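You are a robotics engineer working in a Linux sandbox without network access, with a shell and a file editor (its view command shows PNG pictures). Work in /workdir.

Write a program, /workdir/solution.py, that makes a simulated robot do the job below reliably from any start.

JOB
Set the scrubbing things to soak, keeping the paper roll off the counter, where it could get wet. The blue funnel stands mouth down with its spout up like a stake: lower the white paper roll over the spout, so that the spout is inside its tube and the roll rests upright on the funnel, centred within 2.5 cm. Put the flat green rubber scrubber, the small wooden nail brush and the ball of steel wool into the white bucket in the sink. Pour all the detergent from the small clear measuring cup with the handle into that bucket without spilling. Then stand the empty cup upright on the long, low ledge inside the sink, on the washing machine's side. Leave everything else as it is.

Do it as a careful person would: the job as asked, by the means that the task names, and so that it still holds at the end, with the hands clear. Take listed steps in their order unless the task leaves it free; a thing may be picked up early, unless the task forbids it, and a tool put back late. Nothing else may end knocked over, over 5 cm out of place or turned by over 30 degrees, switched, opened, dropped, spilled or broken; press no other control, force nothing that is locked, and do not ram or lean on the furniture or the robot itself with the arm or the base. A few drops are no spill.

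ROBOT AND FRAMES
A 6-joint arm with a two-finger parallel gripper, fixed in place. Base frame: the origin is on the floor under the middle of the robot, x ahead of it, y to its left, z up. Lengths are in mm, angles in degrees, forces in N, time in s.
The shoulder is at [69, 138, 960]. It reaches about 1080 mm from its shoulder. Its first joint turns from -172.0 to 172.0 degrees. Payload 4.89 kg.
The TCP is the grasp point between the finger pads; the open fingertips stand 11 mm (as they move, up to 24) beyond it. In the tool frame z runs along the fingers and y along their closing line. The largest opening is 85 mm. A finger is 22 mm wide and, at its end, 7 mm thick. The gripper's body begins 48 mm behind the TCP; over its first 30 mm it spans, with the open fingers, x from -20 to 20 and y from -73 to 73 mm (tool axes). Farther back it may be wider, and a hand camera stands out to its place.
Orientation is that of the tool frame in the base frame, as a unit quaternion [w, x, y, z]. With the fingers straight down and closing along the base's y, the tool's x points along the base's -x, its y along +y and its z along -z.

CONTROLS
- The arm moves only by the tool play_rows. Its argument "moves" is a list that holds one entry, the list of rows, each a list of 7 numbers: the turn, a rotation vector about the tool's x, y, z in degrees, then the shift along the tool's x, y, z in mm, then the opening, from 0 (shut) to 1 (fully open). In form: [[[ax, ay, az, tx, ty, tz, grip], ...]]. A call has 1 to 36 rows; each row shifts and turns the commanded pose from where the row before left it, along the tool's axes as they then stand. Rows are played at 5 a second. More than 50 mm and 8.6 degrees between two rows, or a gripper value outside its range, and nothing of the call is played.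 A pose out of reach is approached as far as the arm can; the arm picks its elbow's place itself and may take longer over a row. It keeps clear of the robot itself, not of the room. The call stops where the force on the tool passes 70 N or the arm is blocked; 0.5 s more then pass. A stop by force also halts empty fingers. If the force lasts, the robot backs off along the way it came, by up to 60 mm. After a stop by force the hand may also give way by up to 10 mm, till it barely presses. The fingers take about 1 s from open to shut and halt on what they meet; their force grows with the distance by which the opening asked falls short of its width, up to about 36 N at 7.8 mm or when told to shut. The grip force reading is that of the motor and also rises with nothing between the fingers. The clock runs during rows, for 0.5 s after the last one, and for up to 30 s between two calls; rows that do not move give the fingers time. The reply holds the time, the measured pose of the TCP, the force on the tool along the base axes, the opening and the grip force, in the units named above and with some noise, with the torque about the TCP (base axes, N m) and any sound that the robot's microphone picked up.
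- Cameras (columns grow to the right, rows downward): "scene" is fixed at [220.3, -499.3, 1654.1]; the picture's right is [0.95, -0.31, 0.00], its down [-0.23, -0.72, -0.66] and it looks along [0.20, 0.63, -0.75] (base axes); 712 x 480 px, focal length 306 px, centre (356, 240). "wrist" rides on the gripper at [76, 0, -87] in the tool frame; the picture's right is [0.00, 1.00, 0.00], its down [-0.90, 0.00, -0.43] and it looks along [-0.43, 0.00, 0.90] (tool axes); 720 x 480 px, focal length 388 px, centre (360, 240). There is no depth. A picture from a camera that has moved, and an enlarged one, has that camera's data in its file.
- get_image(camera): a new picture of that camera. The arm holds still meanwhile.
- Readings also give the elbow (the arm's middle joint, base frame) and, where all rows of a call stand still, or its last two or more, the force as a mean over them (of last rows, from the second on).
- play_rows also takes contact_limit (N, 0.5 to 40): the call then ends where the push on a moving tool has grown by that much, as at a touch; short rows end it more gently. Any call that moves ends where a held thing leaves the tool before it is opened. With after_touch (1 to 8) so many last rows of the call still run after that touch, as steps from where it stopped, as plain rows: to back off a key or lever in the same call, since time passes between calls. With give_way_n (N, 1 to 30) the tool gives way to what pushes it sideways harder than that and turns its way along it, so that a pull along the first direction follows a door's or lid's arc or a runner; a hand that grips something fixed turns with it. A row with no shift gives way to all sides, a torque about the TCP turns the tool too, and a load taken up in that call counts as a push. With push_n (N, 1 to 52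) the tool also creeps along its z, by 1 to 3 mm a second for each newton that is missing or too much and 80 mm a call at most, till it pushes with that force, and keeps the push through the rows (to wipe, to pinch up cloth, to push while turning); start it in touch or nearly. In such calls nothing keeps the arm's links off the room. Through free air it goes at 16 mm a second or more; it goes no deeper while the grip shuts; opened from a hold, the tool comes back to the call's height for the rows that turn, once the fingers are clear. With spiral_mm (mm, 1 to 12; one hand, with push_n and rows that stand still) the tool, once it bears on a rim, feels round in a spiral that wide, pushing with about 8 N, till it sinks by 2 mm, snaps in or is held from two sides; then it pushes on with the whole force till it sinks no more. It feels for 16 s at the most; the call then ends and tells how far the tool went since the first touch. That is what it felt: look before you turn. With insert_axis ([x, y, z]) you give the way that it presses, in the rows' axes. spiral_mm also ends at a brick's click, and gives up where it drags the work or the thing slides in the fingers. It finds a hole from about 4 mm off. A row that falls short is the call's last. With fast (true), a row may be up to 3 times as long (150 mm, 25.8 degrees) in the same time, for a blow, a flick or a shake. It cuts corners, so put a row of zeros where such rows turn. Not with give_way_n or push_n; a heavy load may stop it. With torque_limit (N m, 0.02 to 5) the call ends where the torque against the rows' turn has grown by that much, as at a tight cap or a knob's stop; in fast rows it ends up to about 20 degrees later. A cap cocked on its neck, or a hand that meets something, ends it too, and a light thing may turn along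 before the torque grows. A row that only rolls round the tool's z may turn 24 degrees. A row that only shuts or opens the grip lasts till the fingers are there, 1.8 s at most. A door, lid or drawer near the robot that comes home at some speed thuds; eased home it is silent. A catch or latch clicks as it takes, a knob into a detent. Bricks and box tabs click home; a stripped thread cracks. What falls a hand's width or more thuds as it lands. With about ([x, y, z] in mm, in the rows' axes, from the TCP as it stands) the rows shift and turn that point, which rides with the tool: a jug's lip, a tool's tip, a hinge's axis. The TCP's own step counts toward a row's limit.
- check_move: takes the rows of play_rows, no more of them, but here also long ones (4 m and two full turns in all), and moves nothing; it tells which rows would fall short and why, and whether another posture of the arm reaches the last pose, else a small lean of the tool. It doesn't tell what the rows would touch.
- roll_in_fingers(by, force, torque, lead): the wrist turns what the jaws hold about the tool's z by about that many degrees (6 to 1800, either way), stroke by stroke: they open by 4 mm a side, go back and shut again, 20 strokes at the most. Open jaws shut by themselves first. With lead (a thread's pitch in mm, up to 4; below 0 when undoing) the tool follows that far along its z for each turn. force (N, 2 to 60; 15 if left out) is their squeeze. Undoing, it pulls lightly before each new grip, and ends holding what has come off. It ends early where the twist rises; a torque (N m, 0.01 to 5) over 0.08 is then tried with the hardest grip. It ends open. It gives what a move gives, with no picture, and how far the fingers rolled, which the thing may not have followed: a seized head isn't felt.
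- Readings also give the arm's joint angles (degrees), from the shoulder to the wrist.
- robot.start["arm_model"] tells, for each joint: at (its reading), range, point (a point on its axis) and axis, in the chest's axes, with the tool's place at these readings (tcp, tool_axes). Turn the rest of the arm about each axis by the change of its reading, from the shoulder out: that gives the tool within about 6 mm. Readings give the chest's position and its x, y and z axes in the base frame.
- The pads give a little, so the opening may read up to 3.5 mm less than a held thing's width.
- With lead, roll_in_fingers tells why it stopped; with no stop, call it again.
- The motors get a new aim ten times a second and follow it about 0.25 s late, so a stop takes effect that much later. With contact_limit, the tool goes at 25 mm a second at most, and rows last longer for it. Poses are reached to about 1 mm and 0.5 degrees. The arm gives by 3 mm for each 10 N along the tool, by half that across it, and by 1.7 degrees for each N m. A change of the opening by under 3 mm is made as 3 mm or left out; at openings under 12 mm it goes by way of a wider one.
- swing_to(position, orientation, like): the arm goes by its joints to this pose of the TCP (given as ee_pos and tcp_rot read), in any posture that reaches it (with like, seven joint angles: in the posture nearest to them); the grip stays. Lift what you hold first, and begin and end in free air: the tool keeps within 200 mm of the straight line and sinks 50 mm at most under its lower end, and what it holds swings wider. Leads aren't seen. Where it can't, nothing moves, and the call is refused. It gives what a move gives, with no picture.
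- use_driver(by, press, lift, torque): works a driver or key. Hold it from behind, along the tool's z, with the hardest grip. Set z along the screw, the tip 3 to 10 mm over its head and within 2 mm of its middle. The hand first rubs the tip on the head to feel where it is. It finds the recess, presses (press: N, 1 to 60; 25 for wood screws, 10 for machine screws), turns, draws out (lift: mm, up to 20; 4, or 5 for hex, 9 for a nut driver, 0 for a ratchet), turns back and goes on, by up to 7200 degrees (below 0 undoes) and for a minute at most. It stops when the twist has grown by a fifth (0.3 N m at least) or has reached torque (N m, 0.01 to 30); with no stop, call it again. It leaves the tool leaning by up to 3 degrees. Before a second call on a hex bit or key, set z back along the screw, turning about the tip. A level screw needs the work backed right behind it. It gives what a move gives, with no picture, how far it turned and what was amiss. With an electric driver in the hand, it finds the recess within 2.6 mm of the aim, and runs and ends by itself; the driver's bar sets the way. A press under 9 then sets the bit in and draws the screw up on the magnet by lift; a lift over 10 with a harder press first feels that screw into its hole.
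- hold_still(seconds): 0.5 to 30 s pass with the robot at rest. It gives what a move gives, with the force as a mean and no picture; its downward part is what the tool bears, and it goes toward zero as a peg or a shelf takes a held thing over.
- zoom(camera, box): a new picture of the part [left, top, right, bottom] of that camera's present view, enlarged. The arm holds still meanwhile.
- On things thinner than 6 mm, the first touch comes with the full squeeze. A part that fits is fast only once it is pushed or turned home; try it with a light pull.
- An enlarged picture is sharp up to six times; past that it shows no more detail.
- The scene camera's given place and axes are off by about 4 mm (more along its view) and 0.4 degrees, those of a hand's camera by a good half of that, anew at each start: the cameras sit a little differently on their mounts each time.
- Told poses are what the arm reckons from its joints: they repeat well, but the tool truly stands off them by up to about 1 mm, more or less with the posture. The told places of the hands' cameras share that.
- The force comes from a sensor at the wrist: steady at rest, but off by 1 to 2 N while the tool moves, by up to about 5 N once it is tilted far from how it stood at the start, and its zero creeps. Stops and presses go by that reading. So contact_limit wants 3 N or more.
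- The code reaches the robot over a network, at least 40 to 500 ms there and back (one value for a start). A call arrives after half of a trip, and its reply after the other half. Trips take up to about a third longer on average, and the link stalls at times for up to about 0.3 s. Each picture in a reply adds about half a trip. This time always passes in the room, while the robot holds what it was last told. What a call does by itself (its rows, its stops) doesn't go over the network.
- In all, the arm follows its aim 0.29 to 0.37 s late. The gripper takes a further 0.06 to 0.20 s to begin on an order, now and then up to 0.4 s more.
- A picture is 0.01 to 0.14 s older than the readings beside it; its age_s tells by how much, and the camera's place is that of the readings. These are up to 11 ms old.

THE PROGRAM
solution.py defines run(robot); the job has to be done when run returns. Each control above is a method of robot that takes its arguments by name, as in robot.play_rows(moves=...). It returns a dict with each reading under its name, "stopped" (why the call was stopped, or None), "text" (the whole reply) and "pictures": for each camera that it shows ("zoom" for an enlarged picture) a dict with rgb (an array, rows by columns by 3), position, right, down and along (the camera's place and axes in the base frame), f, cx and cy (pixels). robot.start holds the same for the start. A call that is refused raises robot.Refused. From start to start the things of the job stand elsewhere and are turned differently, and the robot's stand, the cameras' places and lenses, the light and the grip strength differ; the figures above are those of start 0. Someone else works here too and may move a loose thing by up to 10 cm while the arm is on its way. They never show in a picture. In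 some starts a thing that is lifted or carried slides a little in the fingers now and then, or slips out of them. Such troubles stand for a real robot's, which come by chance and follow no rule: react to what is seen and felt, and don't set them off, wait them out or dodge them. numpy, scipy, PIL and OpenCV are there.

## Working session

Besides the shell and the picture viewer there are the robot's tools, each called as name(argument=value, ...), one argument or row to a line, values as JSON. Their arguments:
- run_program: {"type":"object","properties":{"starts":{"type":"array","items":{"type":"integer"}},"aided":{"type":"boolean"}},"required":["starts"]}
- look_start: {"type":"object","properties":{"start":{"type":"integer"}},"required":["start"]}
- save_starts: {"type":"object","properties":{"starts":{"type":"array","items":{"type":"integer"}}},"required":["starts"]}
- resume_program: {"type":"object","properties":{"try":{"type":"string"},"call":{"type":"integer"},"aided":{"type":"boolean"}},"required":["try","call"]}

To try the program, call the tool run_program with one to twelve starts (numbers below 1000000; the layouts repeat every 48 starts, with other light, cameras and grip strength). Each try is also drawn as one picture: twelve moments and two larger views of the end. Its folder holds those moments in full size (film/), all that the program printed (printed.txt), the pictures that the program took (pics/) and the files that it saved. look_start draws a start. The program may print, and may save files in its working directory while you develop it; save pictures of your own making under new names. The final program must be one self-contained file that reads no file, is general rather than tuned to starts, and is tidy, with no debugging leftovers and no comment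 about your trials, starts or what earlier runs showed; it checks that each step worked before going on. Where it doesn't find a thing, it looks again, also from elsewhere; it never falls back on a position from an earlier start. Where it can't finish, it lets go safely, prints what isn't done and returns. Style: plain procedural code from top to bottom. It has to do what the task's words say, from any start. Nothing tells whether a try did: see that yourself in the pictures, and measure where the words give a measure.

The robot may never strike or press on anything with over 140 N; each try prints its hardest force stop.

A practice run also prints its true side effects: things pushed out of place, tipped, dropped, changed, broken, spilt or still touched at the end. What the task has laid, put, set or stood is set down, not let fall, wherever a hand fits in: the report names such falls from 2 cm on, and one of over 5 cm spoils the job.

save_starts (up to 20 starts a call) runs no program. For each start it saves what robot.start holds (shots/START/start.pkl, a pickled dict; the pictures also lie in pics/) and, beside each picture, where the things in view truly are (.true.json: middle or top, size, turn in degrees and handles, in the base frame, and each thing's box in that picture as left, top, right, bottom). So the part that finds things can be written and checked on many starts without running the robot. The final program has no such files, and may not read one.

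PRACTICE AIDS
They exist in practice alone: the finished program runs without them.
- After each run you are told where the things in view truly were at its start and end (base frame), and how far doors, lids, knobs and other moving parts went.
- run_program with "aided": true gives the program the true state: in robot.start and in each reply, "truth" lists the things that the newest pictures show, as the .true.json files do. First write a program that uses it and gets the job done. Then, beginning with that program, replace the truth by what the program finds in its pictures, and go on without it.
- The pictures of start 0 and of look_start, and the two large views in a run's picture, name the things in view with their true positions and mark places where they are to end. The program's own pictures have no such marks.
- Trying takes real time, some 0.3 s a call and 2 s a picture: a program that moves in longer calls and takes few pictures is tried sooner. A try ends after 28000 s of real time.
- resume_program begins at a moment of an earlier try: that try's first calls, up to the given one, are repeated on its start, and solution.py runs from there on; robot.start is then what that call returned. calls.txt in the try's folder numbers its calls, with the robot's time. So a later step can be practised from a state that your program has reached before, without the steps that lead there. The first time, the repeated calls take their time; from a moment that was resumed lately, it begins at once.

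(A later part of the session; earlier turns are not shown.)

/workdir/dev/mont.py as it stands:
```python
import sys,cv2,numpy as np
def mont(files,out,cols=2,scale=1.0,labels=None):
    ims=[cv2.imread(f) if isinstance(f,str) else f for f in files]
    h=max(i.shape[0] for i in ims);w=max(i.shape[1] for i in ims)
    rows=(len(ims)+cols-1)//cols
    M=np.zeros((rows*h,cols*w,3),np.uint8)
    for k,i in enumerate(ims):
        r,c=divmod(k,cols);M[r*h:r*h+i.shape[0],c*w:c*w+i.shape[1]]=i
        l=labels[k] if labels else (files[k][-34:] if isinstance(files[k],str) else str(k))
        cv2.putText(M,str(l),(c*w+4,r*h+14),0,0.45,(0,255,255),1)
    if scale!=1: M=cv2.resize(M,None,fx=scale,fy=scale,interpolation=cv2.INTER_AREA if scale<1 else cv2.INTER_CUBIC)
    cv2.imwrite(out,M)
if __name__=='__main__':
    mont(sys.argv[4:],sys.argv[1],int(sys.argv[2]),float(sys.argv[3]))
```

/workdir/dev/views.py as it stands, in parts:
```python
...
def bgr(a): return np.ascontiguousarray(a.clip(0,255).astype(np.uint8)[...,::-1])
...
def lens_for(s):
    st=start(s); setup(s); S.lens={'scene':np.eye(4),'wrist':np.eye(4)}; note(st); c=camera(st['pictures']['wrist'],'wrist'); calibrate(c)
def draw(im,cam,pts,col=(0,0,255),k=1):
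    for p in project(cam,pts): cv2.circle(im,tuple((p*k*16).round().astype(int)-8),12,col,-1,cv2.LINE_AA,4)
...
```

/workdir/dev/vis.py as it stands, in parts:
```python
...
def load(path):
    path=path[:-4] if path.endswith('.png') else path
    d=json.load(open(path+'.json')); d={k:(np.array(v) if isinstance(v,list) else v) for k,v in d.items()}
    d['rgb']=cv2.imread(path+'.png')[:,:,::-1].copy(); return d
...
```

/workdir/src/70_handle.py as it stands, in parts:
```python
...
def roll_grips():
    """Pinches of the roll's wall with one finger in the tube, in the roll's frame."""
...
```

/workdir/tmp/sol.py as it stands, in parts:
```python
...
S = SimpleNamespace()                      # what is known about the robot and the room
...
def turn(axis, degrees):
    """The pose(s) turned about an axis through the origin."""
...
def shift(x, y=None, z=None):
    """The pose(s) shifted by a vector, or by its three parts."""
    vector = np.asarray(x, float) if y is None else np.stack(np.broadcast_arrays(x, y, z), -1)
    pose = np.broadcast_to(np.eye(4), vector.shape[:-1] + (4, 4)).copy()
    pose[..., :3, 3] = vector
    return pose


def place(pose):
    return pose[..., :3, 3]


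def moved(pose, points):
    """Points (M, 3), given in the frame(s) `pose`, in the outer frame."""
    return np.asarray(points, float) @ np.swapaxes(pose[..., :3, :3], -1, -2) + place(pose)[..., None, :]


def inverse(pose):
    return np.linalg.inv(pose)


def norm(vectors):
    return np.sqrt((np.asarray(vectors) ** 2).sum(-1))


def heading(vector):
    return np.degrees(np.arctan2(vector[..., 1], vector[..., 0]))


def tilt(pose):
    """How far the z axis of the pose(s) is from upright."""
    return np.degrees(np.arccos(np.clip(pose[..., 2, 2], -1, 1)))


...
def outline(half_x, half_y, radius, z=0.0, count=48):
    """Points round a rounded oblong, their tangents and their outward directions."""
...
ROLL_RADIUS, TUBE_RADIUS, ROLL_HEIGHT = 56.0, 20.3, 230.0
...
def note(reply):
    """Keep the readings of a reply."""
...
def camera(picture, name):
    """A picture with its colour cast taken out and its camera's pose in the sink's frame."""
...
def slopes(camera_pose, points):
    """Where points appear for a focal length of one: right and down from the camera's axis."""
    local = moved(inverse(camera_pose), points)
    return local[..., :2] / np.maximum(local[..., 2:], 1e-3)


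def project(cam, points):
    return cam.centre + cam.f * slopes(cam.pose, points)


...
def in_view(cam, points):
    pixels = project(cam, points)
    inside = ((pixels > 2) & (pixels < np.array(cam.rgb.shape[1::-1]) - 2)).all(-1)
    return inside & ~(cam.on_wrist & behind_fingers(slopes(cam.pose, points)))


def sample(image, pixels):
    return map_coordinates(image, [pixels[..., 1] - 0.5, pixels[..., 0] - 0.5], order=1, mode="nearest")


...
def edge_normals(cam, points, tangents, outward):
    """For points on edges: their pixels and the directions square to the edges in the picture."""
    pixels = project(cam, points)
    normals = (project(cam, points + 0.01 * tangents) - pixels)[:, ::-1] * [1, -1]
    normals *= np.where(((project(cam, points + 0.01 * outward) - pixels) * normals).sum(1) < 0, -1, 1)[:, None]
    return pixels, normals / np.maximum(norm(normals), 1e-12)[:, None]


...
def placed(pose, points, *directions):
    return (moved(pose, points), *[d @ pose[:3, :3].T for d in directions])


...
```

```bash
cd /workdir; cat src/70_handle.py src/80_steps.py
```

```text
# ---------------------------------------------------------------- taking and setting down

HEMMED_IN = 9.0                            # the cost of a grasp from which the brush is drawn out first
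HAND_MARKS = [(0, 0, 0), CAMERA_BALL[:3]]  # two points by which poses of the hand are compared


def body_balls(name):
    """Small balls on the surface of a thing, in its own frame."""
    balls = [np.c_[outline(half_x - 2, half_y - 2, radius - 2, z, 12)[0], np.full(12, 2.0)]
             for half_x, half_y, radius, bottom, top in SLABS[name]
             for z in np.linspace(bottom + 2, top - 2, int((top - bottom) / 50) + 2)]
    return np.vstack(balls)


def load_for(name, grip):
    """The balls of a thing in the frame of a tool that holds it at `grip`."""
    balls = body_balls(name)
    return np.c_[moved(inverse(grip), balls[:, :3]), balls[:, 3]]


def rate(ways, opening, load=None, without=(), bias=0.0, least=0.0, enough=40):
    """The cost of each way; infinite where it is blocked, or where enough better ones are known."""
    bias, cost = bias + np.zeros(len(ways)), np.full(len(ways), np.inf)
    for pose in S.failed:                                    # what went wrong once is not tried first again
        bias += 4 * np.maximum(1 - norm(moved(ways[:, -1], HAND_MARKS) - moved(pose, HAND_MARKS)).max(1) / 80, 0)
    usable = np.flatnonzero(unbroken(ways))
    gap, crowded = crowding(ways[usable, -1], opening, load, without)
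    usable = usable[gap >= least][np.argsort((crowded + bias[usable])[gap >= least])]
    for first in range(0, len(usable), 60):
        part = usable[first:first + 60]
        gap, crowded = crowding(ways[part], opening, load, without)
        cost[part] = np.where(gap.min(1) >= least, crowded.max(1) + bias[part], np.inf)
        if np.isfinite(cost).sum() >= enough:
            break
    return cost


def cheapest(cost, count):
    return [i for i in np.argsort(cost)[:count] if np.isfinite(cost[i])]


def go_to_best(ways, cost, pace=BRISK):
    """Travel to the beginning of the best way that can be got to, and return its index."""
    for i in cheapest(cost, 12):
        with suppress(NoWay):
            travel(ways[i], pace)
            S.chosen.append(ways[i, -1])
            return i
    raise NoWay("no clear way")


def tip_corners(opening):
    return np.stack(grid((-11, 11), np.outer((-1, 1), (opening / 2, opening / 2 + 7)).ravel(), [tip_reach(opening)]), 1)


def lowest_tip(poses, opening):
    """The lowest corner of the fingertips."""
    points = moved(poses, tip_corners(opening))
    return points[np.arange(len(poses)), points[..., 2].argmin(1)]


def roll_grips():
    """Pinches of the roll's wall with one finger in the tube, in the roll's frame."""
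    lean, side = grid((0, 12, -12, 24, -24, 35, -35, 45, -45, 55, -55), (1, -1))
    turns, slant, depth = hand(90, lean), np.radians(abs(lean)) + 1e-6, 28 - 0.27 * abs(lean)
    behind, ahead = depth * np.tan(slant), np.minimum(22 * np.cos(slant), depth / np.tan(slant))
    inner = np.sqrt(TUBE_RADIUS ** 2 - (behind + ahead) ** 2 / 4)
    corner = lowest_tip(turns, 39.0)
    middle = corner[:, 0] + np.sign(corner[:, 0] - moved(turns, [[0, 0, tip_reach(39.0)]])[:, 0, 0]) * (behind - ahead) / 2
    grips = shift(-middle, side * (ROLL_RADIUS + inner) / 2, ROLL_HEIGHT - depth - corner[:, 2]) @ turns
    return SimpleNamespace(grips=grips, opening=ROLL_RADIUS + inner - 11, bias=(lean / 22) ** 2,
                           spins=np.arange(0, 360, 15), widths=(22, 46))


def flat_grips(name):
    """Grips across a low thing with the fingertips just above what it lies on."""
    half_x, half_y = SLABS[name][0][:2]
    ends = (0, -0.4 * half_x, 0.4 * half_x) if name == "brush" else (0,)
    lean, sway, along, across, play = grid(np.arange(-48, 49, 12), (0, -15, 15, -28, 28) if name == "brush" else (0,), ends,
                                           (0, -4, 4, -8, 8), (12, 24))
    opening, turns = np.minimum(2 * half_y + play, OPEN), hand(90, lean, sway)
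    pads = moved(turns, [[0, 0, tip_reach(2 * half_y) - 10]])[:, 0]
    low = np.minimum(lowest_tip(turns, SQUEEZED[name])[:, 2], lowest_tip(turns, min(2 * half_y + 24, OPEN))[:, 2])
    grips = shift(along - pads[:, 0], across - pads[:, 1], 2.5 - low) @ turns
    bias = (lean / 30) ** 2 + (sway / 12) ** 2 + abs(along) / 12 + abs(across) / 6
    return SimpleNamespace(grips=grips, opening=opening, bias=bias, spins=np.arange(0, 360, 15 if name == "wool" else 180),
                           widths=(0.6 * SQUEEZED[name], 2 * half_y + 10))


def cup_width(closing):
    """The width of the cup's mouth along directions in its own frame."""
    return 2 * CUP_MOUTH[1] + 2 * (CUP_MOUTH[0] - CUP_MOUTH[1]) * abs(closing[..., 0])


def cup_grips():
    """Grips across the upper part of the cup, best over its width, with the camera above."""
    lean, depth, yaw = grid(np.arange(0, 71, 10), (20, 34), np.arange(0, 180, 15))
    turns = hand(yaw, -lean)
    pads = moved(turns, [[0, 0, 8]])[:, 0]
    grips = shift(-pads + np.c_[0 * depth, 0 * depth, CUP_HEIGHT - depth]) @ turns
    bias = ((lean - 40) / 30) ** 2 + 0.5 * (depth < 30) + 3 * abs(turns[:, 0, 1])
    return SimpleNamespace(grips=grips, opening=np.minimum(cup_width(turns[:, :3, 1]) + 17, OPEN), bias=bias,
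                           spins=np.array([0, 180]), widths=(30, 78))


def plan_grasp(name, choice, later=None):
    """Ways onto a thing, their costs, and the grip and opening of each. `later` gives the cost
    of what is to be done with a grip."""
    poses = (S.things[name] @ turn(Z, choice.spins) @ choice.grips[:, None]).reshape(-1, 4, 4)
    index = np.repeat(np.arange(len(choice.grips)), len(choice.spins))
    ways, cost = ways_in(poses, -poses[:, :3, 2], 70), np.full(len(poses), np.inf)
    for opening in np.unique(choice.opening.round()):
        part = choice.opening.round()[index] == opening
        cost[part] = rate(ways[part], opening, None, ("roll",) * (name == "roll"), choice.bias[index][part], -0.5, 100)
    if later is not None:
        first, total = cost.reshape(len(choice.grips), -1).min(1), np.full(len(choice.grips), np.inf)
        for i in cheapest(first, 40):
            if first[i] < np.min(first + total) - 1:
                total[i] = later(choice.grips[i])
        cost += total[index]
    return ways, cost, choice.grips[index], choice.opening[index]


def draw_out(name):
    """Press the shut fingertips on a thing that is too hemmed in to grip, and draw it into the open."""
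    pose, (half_x, half_y, radius, _, top) = S.things[name], SLABS[name][0]
    moves = 60 * (pose @ turn(Z, [40, -40, 140, -140]))[:, :3, 0]          # mostly lengthwise, or it would roll over
    rim = moved(pose, outline(half_x, half_y, radius, top)[0])
    room = [room_distance((rim + move * [[[0.5]], [[1]]]).reshape(-1, 3), (name,)).mean() for move in moves]
    move = moves[np.argmax(room * could_rest(place(pose) + moves))]
    yaw, lean = grid(np.arange(0, 360, 15), np.arange(-30, 31, 10))
    turns = hand(yaw, lean)
    poses = shift(place(pose) + (top + 4) * Z - moved(turns, [[0, 0, tip_reach(0)]])[:, 0]) @ turns
    ways = shift([70 * Z, 35 * Z, 0 * Z, move, move + 70 * Z]) @ poses[:, None]
    way = ways[go_to_best(ways, rate(ways, 0.0, None, (name,), (lean / 20) ** 2, 2))]
    set_opening(0)
    glide(shift(15 * Z) @ way[2])
    if feel(shift(-15 * Z) @ way[2], step=2.0):
        play(between(S.pose, shift(move) @ S.pose, np.arange(1, 21) / 20), push_n=5)
    glide(shift(70 * Z) @ S.pose)


def take(name, choice, later=None):
    """Bring the hand before a thing until a look from there shows it in place; grip it and lift it."""
    for _ in range(6):
        ways, cost, grips, openings = plan_grasp(name, choice, later)
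        if name == "brush" and cost.min() > HEMMED_IN:
            draw_out(name)
            find(name)
            continue
        i = go_to_best(ways, cost)
        aimed, cam = S.things[name], snap()
        others_moved = notice_changes(cam, name)
        if not notice(cam, name):
            find(name)
            continue
        change = S.things[name] @ inverse(aimed)
        if not others_moved and norm(place(S.things[name]) - place(aimed)) < 5 and abs(heading(change[:3, 0])) < 7:
            break
    else:
        raise Trouble("the hand cannot be set on the %s" % name)
    way = change @ ways[i]
    set_opening(openings[i])
    glide(way[1], GENTLE)
    if feel(way[-1]) and norm(place(S.pose) - place(way[-1])) > 5:
        raise Trouble("the fingers met something on their way to the %s" % name)
    if not choice.widths[0] < set_opening(0) < choice.widths[1]:
        raise Trouble("the %s is not between the fingers" % name)
    S.held, S.grip, S.load, S.taken_at = name, grips[i], load_for(name, grips[i]), way[-1]
    del S.things[name]
    back_off(100 if name == "roll" else 60, GENTLE)


def let_go():
    """Open the fingers just clear of the held thing, and note where it is."""
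    name, S.held, S.load = S.held, None, None
    S.things[name] = S.pose @ inverse(S.grip)
    set_opening(2 * SLABS[name][0][1] + 9 if name == "wool" else S.width + (22 if name == "roll" else 13))


def set_down(way):
    """Go down a way, and on as far as the arm has room, until the held thing touches.
    Returns the height of its lowest point."""
    direction = (place(way[-1]) - place(way[0])) / norm(place(way[-1]) - place(way[0]))
    beyond = shift(np.arange(0, 31, 2)[:, None] * direction) @ way[-1]
    centres, radii, _ = robot_balls(beyond, S.width, None)
    gaps = room_distance(centres.reshape(-1, 3)).reshape(len(beyond), -1) - radii
    roomy = np.cumprod(gaps[1:, radii > 40].min(1) > 3)
    glide(shift(-50 * direction) @ way[-1])
    if not feel(beyond[roomy.sum()], step=2.0) and roomy.all():
        raise Trouble("the %s found nothing to rest on" % S.held)
    log(S.held, "touch", S.pose[2, 3] - way[-1, 2, 3], "limit", 2 * roomy.sum())
    return moved(S.pose, S.load[:, :3])[:, 2].min()


def put_back():
    """Set the held thing down where it was taken from."""
    way = ways_in(S.taken_at[None], Z, 100 if S.held == "roll" else 60)[0]
    travel(way, CAREFUL)
    set_down(way)
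    let_go()
    glide(S.pose @ shift(0, 0, -70), GENTLE)


def go_over(name, plan, pace):
    """Carry the held thing to the beginning of its best way onto or into another, and return that way."""
    for _ in range(3):
        ways, cost = plan()
        way = ways[go_to_best(ways, cost, pace)]
        if not has_moved(name):
            return way
        if S.held in SCRUBBING:
            find(name)
    raise Trouble("the %s keeps moving" % name)


# ---------------------------------------------------------------- the steps of the job

def funnel_ways(grip):
    """Ways that lower the roll over the spout, and their costs."""
    poses = shift(*place(S.things["funnel"])[:2], SEAT) @ turn(Z, np.arange(0, 360, 10)) @ grip
    ways = ways_in(poses, Z, COUNTER + FUNNEL_HEIGHT + 26 - SEAT)
    return ways, rate(ways, 60.0, None, ("funnel", "roll"), least=2)


def roll_is_seated():
    """Whether the roll was last seen at the height of its seat, over the funnel's spout."""
    return all(name in S.things for name in ("roll", "funnel")) and S.things["roll"][2, 3] > SEAT - 20


def stand_roll():
    if not roll_is_seated():
        find("funnel")
    find("roll")
    take("roll", roll_grips(), lambda grip: funnel_ways(grip)[1].min())
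    way = go_over("funnel", lambda: funnel_ways(S.grip), CAREFUL)
    if not feel(shift(-25 * Z) @ way[-1], step=3.0) or S.pose[2, 3] - way[-1, 2, 3] > 35:
        glide(way[0], GENTLE)
        raise Trouble("the roll did not go down onto the funnel")
    log("roll touch", S.pose[2, 3] - way[-1, 2, 3])
    let_go()
    glide(S.pose @ shift(0, 0, -70), GENTLE)
    open_wide()
    if not notice(snap(), "roll"):
        find("roll")
    log("roll off", place(S.things["roll"]) - place(S.things["funnel"]))
    if not roll_is_seated() or norm(place(S.things["roll"] - S.things["funnel"])[:2]) > 24:
        raise Trouble("the roll does not stand upright on the funnel")
    S.things["berth"] = S.things["roll"]
    S.placed |= {"roll", "funnel"}


def pile(points, margin):
    """How high the things in the bucket may lie under each group of points (N, M, 3)."""
    height = np.zeros(len(points))
    for name in S.placed & set(SCRUBBING):
        half_x, half_y, radius, _, top = SLABS[name][0]
        u, v, _ = np.moveaxis(moved(inverse(S.things[name]), points), -1, 0)
        height += top * (rounded(u, v, half_x, half_y, radius).min(1) < margin)
    return height


def ways_to_floor(u, v, yaw, lean, sway):
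    """Ways that bring the held thing to places on the bucket's floor, and their costs."""
    turns = hand(yaw, lean, sway)
    load, tips = moved(turns, S.load[:, :3]), lowest_tip(turns, S.width)
    spots = moved(S.things["bucket"], np.c_[u, v, 0 * u])
    poses = shift(spots - load.mean(1) * [1, 1, 0]) @ turns
    under = moved(poses, np.vstack([S.load[:, :3], tip_corners(S.width)]))
    height = pile(under, -8) - np.minimum(load[..., 2].min(1) - 2, tips[:, 2])
    directions = Z - poses[:, :3, 2]
    ways = ways_in(shift(0, 0, BUCKET_FLOOR + 4 + height) @ poses, directions / norm(directions)[:, None], 350, 12)
    settling = height + load.mean(1)[:, 2] - SLABS[S.held][0][4] / 2
    bias = (settling / 15) ** 2 + (pile(under, 8) / 14) ** 2 / 2 - (S.held != "wool") * norm(np.c_[u, v]) / 100
    return ways, rate(ways, 2 * SLABS[S.held][0][1] + 10, S.load, SCRUBBING, bias, least=2)


def bucket_ways():
    """The same for a coarse choice of places and leans, and then a fine one about the best."""
    coarse = np.array(grid((-70, -35, 0, 35, 70), (-35, 0, 35), np.arange(0, 360, 30), np.arange(-24, 25, 12), (-14, 0, 14)))
    best = coarse[:, cheapest(ways_to_floor(*coarse)[1], 10)]
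    fine = np.array(grid((-15, 0, 15), (-12, 0, 12), (-12, 0, 12), (-5, 0, 5), (-5, 0, 5)))
    return ways_to_floor(*np.hstack([coarse[:, :1]] + [fine + column[:, None] for column in best.T]))


def in_bucket(pose):
    x, y, z = place(inverse(S.things["bucket"]) @ pose)
    return z < BUCKET_RIM - 100 and rounded(x, y, 140, 103, 50) < 0


def soak(name):
    find(name)
    if not in_bucket(S.things[name]):
        take(name, flat_grips(name))
        way = go_over("bucket", bucket_ways, BRISK)
        try:
            if set_down(way) > BUCKET_FLOOR + pile(moved(S.pose[None], S.load[:, :3]), 20)[0] + 26:
                raise Trouble("the hand met something above the bucket's floor")
            let_go()
        finally:
            glide(way[0])
        cam = look_into_bucket()
        notice(cam, "bucket")
        pose, score = spot(cam, name, shift(*place(S.things[name])[:2], BUCKET_FLOOR), 60)
        log(name, "in bucket", score, place(pose) - place(S.things[name]))
        if score < 0.25 or not in_bucket(pose):
            raise Trouble("the %s cannot be seen in the bucket" % name)
        keep(name, pose)
    S.placed.add(name)


def pouring_ways(grip):
    """Ways that tip the cup about the closing line over the bucket, and their costs."""
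    yaw, side, height, v = grid(np.arange(0, 360, 15), (1, -1), (910, 950, 990, 1030, 1070), (-25, 0, 25))
    axis = grip[:3, 1]
    forward = np.cross(axis, Z)
    lips = side[:, None] * forward * cup_width(forward) / 2 + CUP_HEIGHT * Z
    spots = moved(S.things["bucket"], np.c_[0 * v, v, height])
    ways = (shift(spots) @ turn(Z, yaw))[:, None] @ turn(axis, side[:, None] * np.linspace(0, POUR_ANGLE, 7)) @ (shift(-lips) @ grip)[:, None]
    away = (grip[:3, 2] @ forward) * side > -0.05              # the stream must not run toward the hand
    bias = (height - 910) / 60 + abs(v) / 50
    return ways[away], rate(ways[away], cup_width(axis), load_for("cup", grip), ("cup",), bias[away], 5, 15)


def ledge_ways(grip):
    """Ways that lower the cup upright onto the ledge, and their costs."""
    x, y, yaw = grid((0, -40, 40), (2, 8, 14), np.arange(0, 360, 15))
    ways = ways_in(shift(x, y, LEDGE + 4) @ turn(Z, yaw) @ grip, Z, 130, 6)
    overhang = np.maximum(y + np.hypot(*(CUP_FOOT * np.c_[np.sin(np.radians(yaw)), np.cos(np.radians(yaw))]).T) - 33, 0)
    opening = min(cup_width(grip[:3, 1]) + 13, OPEN)
    return ways, rate(ways, opening, load_for("cup", grip), ("cup",), overhang / 3 + abs(x) / 60 + y / 14, 2, 15)


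def pour():
    find("cup")
    take("cup", cup_grips(), lambda grip: pouring_ways(grip)[1].min() + ledge_ways(grip)[1].min())
    way = go_over("bucket", lambda: pouring_ways(S.grip), CAREFUL)
    path = np.concatenate([leg(a, b)[:-1] for a, b in zip(way, way[1:])] + [way[-1:]])
    for seconds in (6, 15):
        try:
            follow([path], POURING)
            pause(seconds)
        finally:
            reached = norm((path - S.pose)[:, :3, 2]).argmin()
            follow([path[max(reached, 1)::-1]], GENTLE)
        score = spot(snap(), "cup", S.pose @ inverse(S.grip), 8)[1]
        log("cup left", score)
        if score < 0.4:
            S.poured = True
            return
    raise Trouble("there is still detergent in the cup")


def cup_stands():
    """Whether a look from above shows the cup's mouth over its bottom where it was set down."""
    pose = shift(*place(S.things["cup"])[:2], LEDGE) @ turn(Z, heading(S.things["cup"][:3, 0]))
    points, tangents, outward = outline(36, 21.8, 20, CUP_HEIGHT)
    edges = [np.vstack(pair) for pair in zip((points, tangents, -outward), outline(29, 17, 15, 3))]
    cam = look_down_on(place(pose) + CUP_HEIGHT * Z)
    shares = [fit_edges(cam, lambda x: placed(pose @ shift(along * X) @ nudge(x), *edges), np.full(3, 8.0), (9, 5, 4), 0.03)[1]
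              for along in (0, -12, 12)]
    log("cup stands", *shares)
    return max(shares) > 0.42


def stand_cup():
    if not (S.held == "cup" and S.poured):
        raise Hopeless("the emptied cup is not in the hand")
    ways, cost = ledge_ways(S.grip)
    way = ways[go_to_best(ways, cost, CAREFUL)]
    if set_down(way) > LEDGE + 32:
        raise Trouble("the cup met something above the ledge")
    let_go()
    back_off(130, GENTLE)
    if not cup_stands():
        raise Hopeless("the cup cannot be seen upright on the ledge")


def get_clear():
    """After trouble: loosen the fingers if they hold nothing, and back away."""
    if not S.held:
        set_opening(max(S.opening, S.width + 12))
    back_off(30 if S.held else 60, GENTLE)


def attempt(step, *arguments):
    """Do a step, starting it afresh after trouble. True if it worked."""
    S.failed, S.chosen = [], []
    for _ in range(4):
        try:
            if S.held and not S.poured:
                put_back()
            step(*arguments)
            return True
        except (Trouble, S.robot.Refused) as trouble:
            print("trouble:", trouble)
            S.failed += S.chosen[-1:]
            if isinstance(trouble, Hopeless):
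                break
        with suppress(Trouble, S.robot.Refused):
            get_clear()
    return False


def run(robot):
    steps = {"look the sink over": (survey,),
             "stand the roll on the funnel": (stand_roll,),
             "put the scrubber into the bucket": (soak, "scrubber"),
             "put the nail brush into the bucket": (soak, "brush"),
             "put the steel wool into the bucket": (soak, "wool"),
             "pour the detergent into the bucket": (pour,),
             "stand the cup on the ledge": (stand_cup,)}
    if not get_bearings(robot):
        print("not done: anything, for the sink cannot be seen")
        return
    for text, step in steps.items():
        if not attempt(*step):
            print("not done:", text)
    with suppress(Trouble):
        if S.held:
            put_back()
        travel([shift(-60, 280, 1250) @ hand(90)])
```

```bash
cd /workdir; cat dev/off.py dev/views.py dev/ed.py dev/x_t.py; ls runs/033_start30 runs/033_start30/pics | tail -30
```

```text
import sys,glob,types,json,pickle,os,time
sys.path.insert(0,'/workdir/dev')
import numpy as np, cv2
from mont import mont
np.set_printoptions(suppress=True,precision=1,linewidth=160)
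def source(): return ''.join(open(f).read() for f in sorted(glob.glob('/workdir/src/[0-9]*.py')))
open('/workdir/tmp/sol.py','w').write(source()); sys.path.insert(0,'/workdir/tmp')
from sol import *
import sol
NAMES={'kitchen roll':'roll','funnel':'funnel','silicone scrubber':'scrubber','bucket':'bucket','nail brush':'brush','steel scourer':'wool','measuring cup':'cup'}
def truth(s):
    d={}
    for c in ('scene','wrist'):
        for t in json.load(open(f'/workdir/shots/{s}/pics/000_{c}.true.json'))['things']: d[t['name']]=t
    return d
def start(s): return pickle.load(open(f'/workdir/shots/{s}/start.pkl','rb'))
def true_sink(s):
    l=truth(s)['sink ledge']; return shift(*l['top'][:2],0)@turn(Z,l['yaw']+90)
def true_things(s):
    K=true_sink(s);out={}
    for n,t in truth(s).items():
        if n in NAMES:
            P=inverse(K)@shift(*t['centre'][:2],0 if n=='bucket' else t['foot_top_z'][0])@turn(Z,t['yaw'])
            if n=='funnel': P=P@shift(-10,0,0)
            if n=='silicone scrubber': P=shift(278,494,928)@turn(Z,156)
            out[NAMES[n]]=P
    return out
def setup(s):
    S.failed=[]
    S.sink=true_sink(s); S.arm=inverse(S.sink)@shift(60,0,960); S.things=true_things(s)
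from off import *
RUNS={9:'009',22:'009',3:'010',4:'010',11:'010',15:'010',17:'010',20:'010',31:'010',32:'010',33:'010',34:'010'}
def views(s): return pickle.load(open(f'/workdir/runs/{RUNS[s]}_start{s}/views.pkl','rb'))
def cam_of(v):
    rgb=v['rgb'].astype(np.float32)
    return SimpleNamespace(pose=inverse(S.sink)@v['pose'],on_wrist=True,f=v['f'],centre=v['centre'],rgb=rgb,light=np.log(rgb.mean(2)+15))
def bgr(a): return np.ascontiguousarray(a.clip(0,255).astype(np.uint8)[...,::-1])
def run_cam(path,s):
    j=json.load(open(path[:-4]+'.json')); j['rgb']=cv2.imread(path)[...,::-1].copy()
    return camera(j,'scene' if 'scene' in path else 'wrist')
def lens_for(s):
    st=start(s); setup(s); S.lens={'scene':np.eye(4),'wrist':np.eye(4)}; note(st); c=camera(st['pictures']['wrist'],'wrist'); calibrate(c)
def draw(im,cam,pts,col=(0,0,255),k=1):
    for p in project(cam,pts): cv2.circle(im,tuple((p*k*16).round().astype(int)-8),12,col,-1,cv2.LINE_AA,4)
AIDED={0:'014',7:'014',2:'020',3:'020',4:'020',5:'020',6:'020',8:'020',12:'020',14:'020'}
def pregrasp(s,name):
    """the last picture taken at about 150-190 mm before the thing"""
    lens_for(s); T=S.things[name]; c=place(T)+[0,0,SLABS[name][-1][4]*(1 if name=='roll' else .5)]
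    out=[]
    for f in sorted(glob.glob(f'/workdir/runs/{AIDED[s]}_start{s}/pics/*_wrist.png')):
        j=json.load(open(f[:-4]+'.json')); p=moved(inverse(S.sink),[j['position']])[0]; d=c-p
        al=np.array(j['along'])@S.sink[:3,:3]
        if 135<norm(d)<215 and d@al/norm(d)>0.9: out.append(f)
    return out
def edit(p,*pairs):
    p='/workdir/src/'+p; s=open(p).read()
    for a,b in pairs:
        assert s.count(a)==1,(p,a,s.count(a)); s=s.replace(a,b)
    open(p,'w').write(s)


def run(robot):
    get_bearings(robot)
    for rows in ([[0,0,0,0,0,50,1],[0,0,0,0,50,0,1]], [[0,0,0,0,0,-50,1],[0,0,0,900,0,0,1],[0,0,0,-900,0,0,1]],[[0,0,0,-900,0,0,1]],[[0,0,100,0,0,0,1],[0,0,100,0,0,0,1],[0,100,0,0,0,0,1]],[[0,-100,0,0,0,0,1],[0,-70,0,0,0,0,1]]):
        r=robot.check_move(moves=[rows]); print({k:v for k,v in r.items() if k!='pictures'})
    r=robot.play_rows(moves=[[[0,0,0,0,0,40,1]]*1]); 
    set_opening(0); S.things={}
    travel(shift(-185,100,990)@hand(0)); r=play(between(S.pose,shift(-50*Z)@S.pose,np.linspace(.05,1,20)),contact_limit=4); print(r['text'][-400:],r['stopped'])
runs/033_start30:
calls.txt
film
film.png
held.pkl
pics
printed.txt
solution.py

runs/033_start30/pics:
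041_scene.json
041_scene.png
043_wrist.json
043_wrist.png
```

```bash
cd /workdir; cat > dev/t25.py <<'E'
import pickle,cv2,numpy as np
ims=[]
for r in ('033_start30','034_start30','035_start15','036_start9'):
    d=pickle.load(open(f'/workdir/runs/{r}/held.pkl','rb'))
    ims.append(cv2.cvtColor(d[1]['rgb'],cv2.COLOR_RGB2BGR))
    print(r,[t for t in d[2] if 'roll' in str(t)])
cv2.imwrite('/workdir/tmp/m.png',np.vstack([np.hstack(ims[:2]),np.hstack(ims[2:])]))
E
python3 dev/t25.py
```

```text
033_start30 [{'name': 'kitchen roll', 'centre': [282.0, -858.0, 1169.0], 'size': [112.0, 112.0, 230.0], 'yaw': -64.0, 'tilt': 6, 'foot_top_z': [1046.0, 1291.0]}]
034_start30 [{'name': 'kitchen roll', 'centre': [302.0, -859.0, 1170.0], 'size': [112.0, 112.0, 230.0], 'yaw': -36.0, 'tilt': 9, 'foot_top_z': [1044.0, 1296.0]}]
035_start15 [{'name': 'kitchen roll', 'centre': [962.0, 309.0, 1169.0], 'size': [112.0, 112.0, 230.0], 'yaw': -29.0, 'tilt': 11, 'foot_top_z': [1042.0, 1296.0]}]
036_start9 [{'name': 'kitchen roll', 'centre': [188.0, -860.0, 1177.0], 'size': [112.0, 112.0, 230.0], 'yaw': 27.0, 'tilt': 4, 'foot_top_z': [1057.0, 1297.0]}]
```

View /workdir/tmp/m.png

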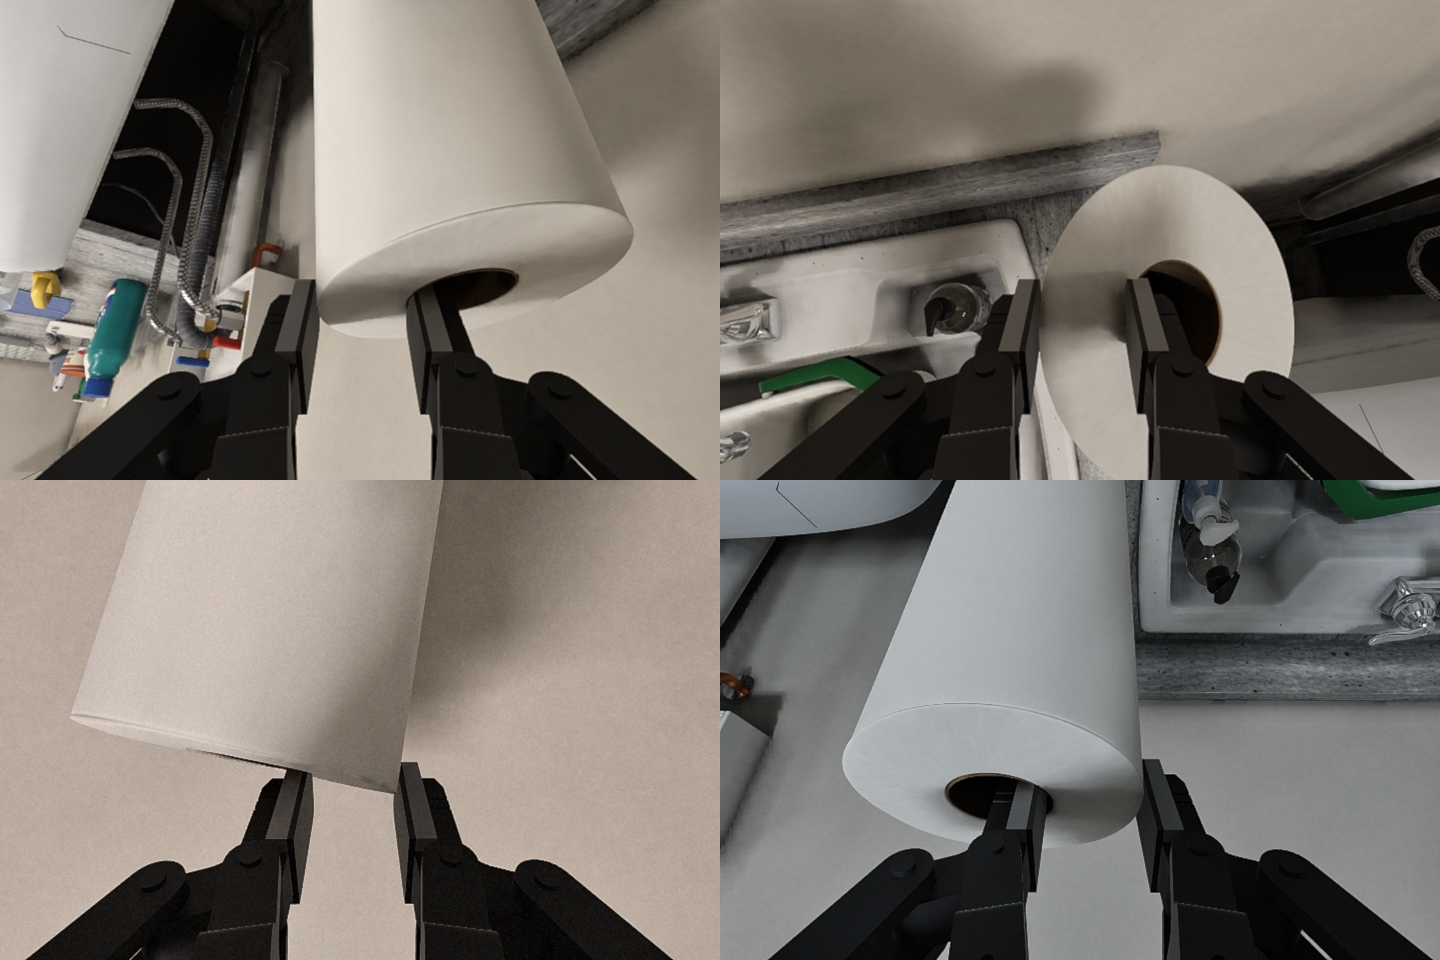

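```bash
cd /workdir; cat > dev/t25.py <<'E'
import pickle,cv2,numpy as np
for r in ('033_start30','034_start30','035_start15','036_start9'):
    d=pickle.load(open(f'/workdir/runs/{r}/held.pkl','rb'))
    print({k:v for k,v in d[0].items() if k in('force','wrist_torque','gripper_width','grasp_force','ee_pos','tcp_rot')})
E
python3 dev/t25.py; cat runs/033_start30/solution.py | tail -12; for r in 031_start30 031_start15 031_start9; do echo $r; cat runs/$r/printed.txt; done
```

```text
{'ee_pos': [254.7, -855.0, 1301.3], 'tcp_rot': [0.204, 0.702, 0.645, -0.224], 'force': [1.2, 2.4, -0.2], 'wrist_torque': [-0.15, 0.2, -0.09], 'gripper_width': 30.8, 'grasp_force': 17.9}
{'ee_pos': [311.7, -839.1, 1305.1], 'tcp_rot': [0.137, 0.845, -0.441, 0.268], 'force': [0.9, 3.2, 0.4], 'wrist_torque': [-0.19, 0.2, -0.23], 'gripper_width': 29.2, 'grasp_force': 19.7}
{'ee_pos': [940.0, 309.1, 1302.9], 'tcp_rot': [0.428, -0.339, 0.819, 0.176], 'force': [-0.2, -1.0, -3.9], 'wrist_torque': [0.24, -0.23, 0.08], 'gripper_width': 27.9, 'grasp_force': 27.7}
{'ee_pos': [199.5, -826.7, 1300.1], 'tcp_rot': [0.276, 0.365, 0.881, -0.117], 'force': [0.9, 0.3, -1.1], 'wrist_torque': [0.07, 0.11, -0.07], 'gripper_width': 31.2, 'grasp_force': 28.7}
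import numpy as np, pickle
def run(robot):
    r=robot.hold_still(seconds=1)
    w=robot.get_image(camera="wrist"); t=w["truth"]; t=t["things"] if isinstance(t,dict) else t
    k=[k for k in t if k["name"]=="kitchen roll"]; print(k,r["gripper_width"])
    pickle.dump((r,w["pictures"]["wrist"],k),open("held.pkl","wb"))
031_start30
trouble: the roll did not go down onto the funnel
  . roll touch 17.0 limit 30
  . roll touch 22.0
  . roll off [ -3 -24  55]
trouble: the roll does not stand upright on the funnel
  ! 180.3 stopped in row 12: the held thing left the tool; the commanded pose is now the measured one
trouble: the roll slipped out of the fingers
trouble: the funnel is nowhere to be seen
not done: stand the roll on the funnel
  . scrubber touch -5.0 limit 20
  . scrubber in bucket 0.92 [ 1  2 -9]
  . brush touch -10.0 limit 22
  . brush in bucket 0.58 [-10 -11 -14]
  . wool touch -3.0 limit 30
  . wool in bucket 0.55 [  3  -4 -23]
  . cup left 0.0
  . cup touch -10.0 limit 30
  . cup stands 0.74 0.29 0.73
031_start15
trouble: the roll did not go down onto the funnel
  . roll touch 16.0 limit 30
trouble: the hand cannot be set on the roll
trouble: the hand cannot be set on the roll
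  . roll touch 9.0
  . roll off [-6  4 55]
  . scrubber touch -3.0 limit 18
  . scrubber in bucket 0.94 [  0  -1 -11]
  . brush touch -2.0 limit 30
  . brush in bucket 0.9 [  5   8 -20]
trouble: the wool is not between the fingers
  . wool touch 2.0 limit 14
  . wool in bucket 0.56 [  4   1 -19]
  . cup left 0.0
  . cup touch -5.0 limit 26
  . cup stands 0.77 0.77 0.77
031_start9
  ! 67.8 stopped in row 8: the held thing left the tool; the commanded pose is now the measured one
trouble: the roll slipped out of the fingers
trouble: the roll did not go down onto the funnel
  . roll touch 7.0 limit 30
  . roll touch 9.0
  . roll off [-2 -7 55]
  . scrubber touch -1.0 limit 12
  . scrubber in bucket 0.95 [ -6  -1 -14]
  . brush touch -6.0 limit 22
  . brush in bucket 0.91 [ -5   1 -20]
  . wool touch -4.0 limit 12
  . wool in bucket 0.55 [ -3  -7 -22]
trouble: no clear way
trouble: no clear way
trouble: no clear way
trouble: no clear way
not done: pour the detergent into the bucket
trouble: no clear way
trouble: no clear way
trouble: no clear way
trouble: no clear way
not done: stand the cup on the ledge
```

```bash
cd /workdir; cat > dev/held.py <<'E'
from off import *
def roll_edges(pose, eye):
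    """Points and tangents of the edges that a roll at `pose` shows to an eye."""
    x, y, _ = moved(inverse(pose), [eye])[0]
    half = np.degrees(np.arccos(min(ROLL_RADIUS / np.hypot(x, y), 1)))
    points, tangents = [], []
    for radius, count in ((ROLL_RADIUS, 60), (TUBE_RADIUS, 24)):
        ring, along, _ = outline(radius, radius, radius, ROLL_HEIGHT, count)
        points.append(ring); tangents.append(along)
    for side in (1, -1):
        foot = turn(Z, heading(np.array([x, y])) + side * half)[:3, 0] * ROLL_RADIUS
        points.append(foot + np.linspace(20, ROLL_HEIGHT - 5, 20)[:, None] * Z); tangents.append(np.tile(Z, (20, 1)))
    return placed(pose, np.vstack(points), np.vstack(tangents))
E
cat > dev/t26.py <<'E'
from views import *
from held import *
from scipy.optimize import minimize
F={'033_start30':(30,283,-871),'034_start30':(30,283,-871),'035_start15':(15,961,288),'036_start9':(9,189,-865)}
ims=[]
for r,(s,fx,fy) in F.items():
    rep,pic,tr=pickle.load(open(f'/workdir/runs/{r}/held.pkl','rb'))
    lens_for(s); note(rep); cam=camera(pic,'wrist')
    f=moved(inverse(S.sink),[[fx,fy,1065]])[0]; nom=shift(f)
    c=moved(inverse(S.sink),[tr[0]['centre']])[0]
    # frame: y along closing line
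    nom=nom@turn(Z,heading(S.pose[:3,1])-90)
    grip=inverse(nom)@S.pose
    pinch=np.r_[place(grip)[:2],ROLL_HEIGHT]
    def pose(x): return nom@shift(pinch+x[:3])@turn(X,x[3])@turn(Y,x[4])@shift(-pinch)
    eye=place(cam.pose)
    im=bgr(cam.rgb); draw(im,cam,roll_edges(nom,eye)[0],(255,0,0))
    def score(x,blur):
        p,t=roll_edges(pose(x),eye); px,n=edge_normals(cam,p,t,t*0+X)
        g=abs(sample(SM[blur],px+blur*n)-sample(SM[blur],px-blur*n))
        sl=slopes(cam.pose,p)
        return (np.minimum(g,0.08)*in_view(cam,p)).sum()/0.08
    SM={b:gaussian_filter(cam.light,b) for b in (6,3,1.5)}
    best=None
    for x0 in [np.array([0,0,dz,a,b],float) for dz in (0,-8) for a in (-8,0,8) for b in (-8,0,8)]:
        x=x0
        for b in SM: x=minimize(lambda v:-score(v,b)+((v/[6,4,12,10,10])**2).sum(),x,method='Powell',options=dict(maxfev=200)).x
        if best is None or score(x,1.5)>best[0]: best=score(x,1.5),x
    x=best[1]; P=pose(x)
    print(r,'pinch',pinch,'x',x,'score',round(best[0]),'centre err',moved(P,[[0,0,115]])[0]-c,'tilt',tilt(P).round(1),tr[0]['tilt'])
    draw(im,cam,roll_edges(P,eye)[0]); ims.append(im)
cv2.imwrite('/workdir/tmp/m.png',np.vstack([np.hstack(ims[:2]),np.hstack(ims[2:])]))
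E
cd dev; time OMP_NUM_THREADS=1 python3 t26.py
```

```text
033_start30 pinch [-13.5 -29.6 230. ] x [ -1.3  -1.   -6.3 -10.4  12.6] score 67 centre err [-24.3  -2.4   1. ] tilt 16.3 6
034_start30 pinch [  9.7 -41.8 230. ] x [ -0.   -9.  -19.   -7.4   6.6] score 80 centre err [ 12.1  -0.7 -11.5] tilt 9.9 9
035_start15 pinch [  0.   29.8 230. ] x [ 6.4  1.2 -8.2  9.7  1.1] score 55 centre err [-11.4   6.9  -0.5] tilt 9.8 11
036_start9 pinch [-19.7  34.5 230. ] x [  8.4   1.8 -13.8   0.4  -5.9] score 75 centre err [24.5 -0.2 -8.4] tilt 6.0 4
real	0m25.336s
user	0m25.010s
sys	0m0.224s
```

View /workdir/tmp/m.png

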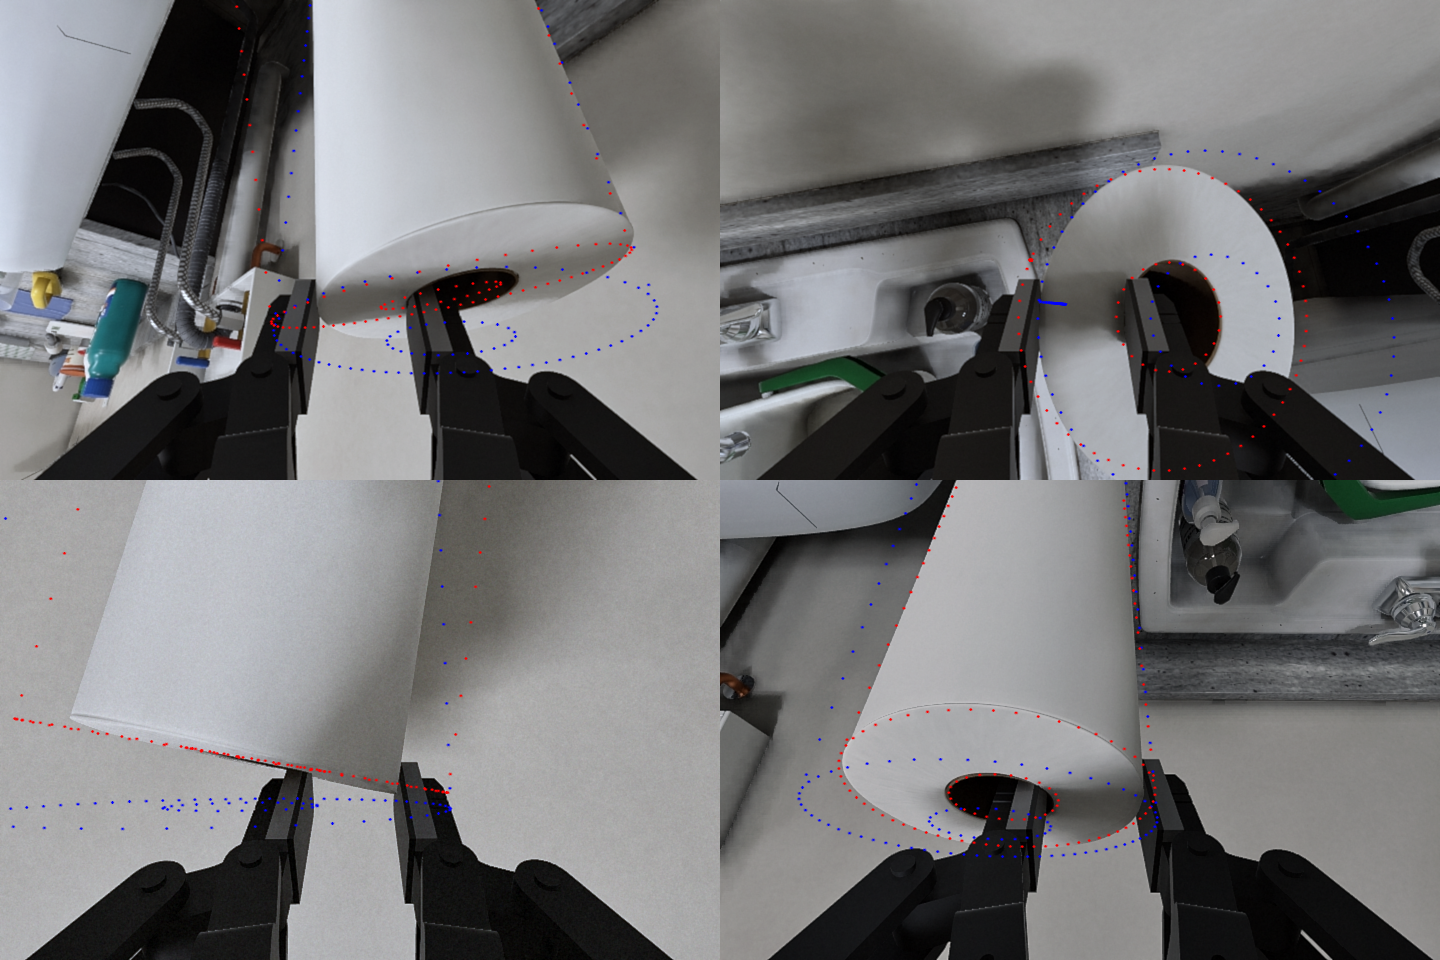

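```bash
cd /workdir; cat > dev/t26.py <<'E'
from views import *
from held import *
from scipy.optimize import minimize, differential_evolution
F={'033_start30':(30,35),'034_start30':(30,0),'035_start15':(15,55),'036_start9':(9,35)}
ims=[]
for r,(s,lean) in F.items():
    rep,pic,tr=pickle.load(open(f'/workdir/runs/{r}/held.pkl','rb'))
    lens_for(s); note(rep); cam=camera(pic,'wrist')
    c=moved(inverse(S.sink),[tr[0]['centre']])[0]
    G=roll_grips().grips
    noms=S.pose@inverse(G)
    i=np.argmin(tilt(noms)*10+norm(moved(noms,[[0,0,115]])[:,0]-c)); grip,nom=G[i],noms[i]
    pinch=np.r_[place(grip)[:2],ROLL_HEIGHT]
    def pose(x): return nom@shift(pinch+x[:3])@turn(X,x[3])@turn(Y,x[4])@shift(-pinch)
    eye=place(cam.pose)
    im=bgr(cam.rgb); draw(im,cam,roll_edges(nom,eye)[0],(255,0,0))
    SM={b:np.gradient(gaussian_filter(cam.light,b)) for b in (4,2,1)}
    def score(x,blur):
        p,t=roll_edges(pose(x),eye); px,n=edge_normals(cam,p,t,t*0+X)
        gy,gx=(sample(g,px)*blur for g in SM[blur])
        g=abs(gx*n[:,0]+gy*n[:,1]); mag=np.hypot(gx,gy)
        w=norm(project(cam,p+t)-px)
        return ((g/(mag+0.01))**2*in_view(cam,p)).sum()
    x=differential_evolution(lambda v:-score(v,2),[(-15,15),(-8,8),(-20,4),(-16,16),(-16,16)],seed=1,maxiter=40,popsize=14,polish=False).x
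    x=minimize(lambda v:-score(v,1),x,method='Nelder-Mead').x
    P=pose(x)
    print(r,'pinch',pinch,tilt(nom).round(1),'x',x,'score',round(score(x,1)),'centre err',moved(P,[[0,0,115]])[0]-c,'nom',moved(nom,[[0,0,115]])[0]-c,'tilt',tilt(P).round(1),tr[0]['tilt'])
    draw(im,cam,roll_edges(P,eye)[0]); ims.append(im)
cv2.imwrite('/workdir/tmp/m.png',np.vstack([np.hstack(ims[:2]),np.hstack(ims[2:])]))
E
cd dev; time OMP_NUM_THREADS=1 python3 t26.py
```

```text
033_start30 pinch [ -6.3 -34.6 230. ] 0.3 x [ 13.3   3.7 -12.6 -16.1  16.4] score 42 centre err [-25.3  -4.1  -3.7] nom [ 9.2 -0.4 11.2] tilt 22.8 6
034_start30 pinch [  6.3 -34.6 230. ] 0.3 x [ -6.4  -5.1 -16.5 -10.6   1.6] score 65 centre err [ 7.3 11.2 -6.7] nom [ -6.8 -13.6  13.8] tilt 11.0 9
035_start15 pinch [ -7.2  35.4 230. ] 0.2 x [15.4  7.2 -3.1 14.1 -0.1] score 51 centre err [ 7.7 16.4  2. ] nom [ -8.  -20.   10.3] tilt 14.0 11
036_start9 pinch [ -6.3  34.6 230. ] 0.3 x [ 3.9 -5.1 -5.2  2.1 -5.9] score 44 centre err [ 6.4 -4.4 -2.9] nom [-9.3 -3.4  2.2] tilt 6.1 4
real	0m10.133s
user	0m9.671s
sys	0m0.298s
```

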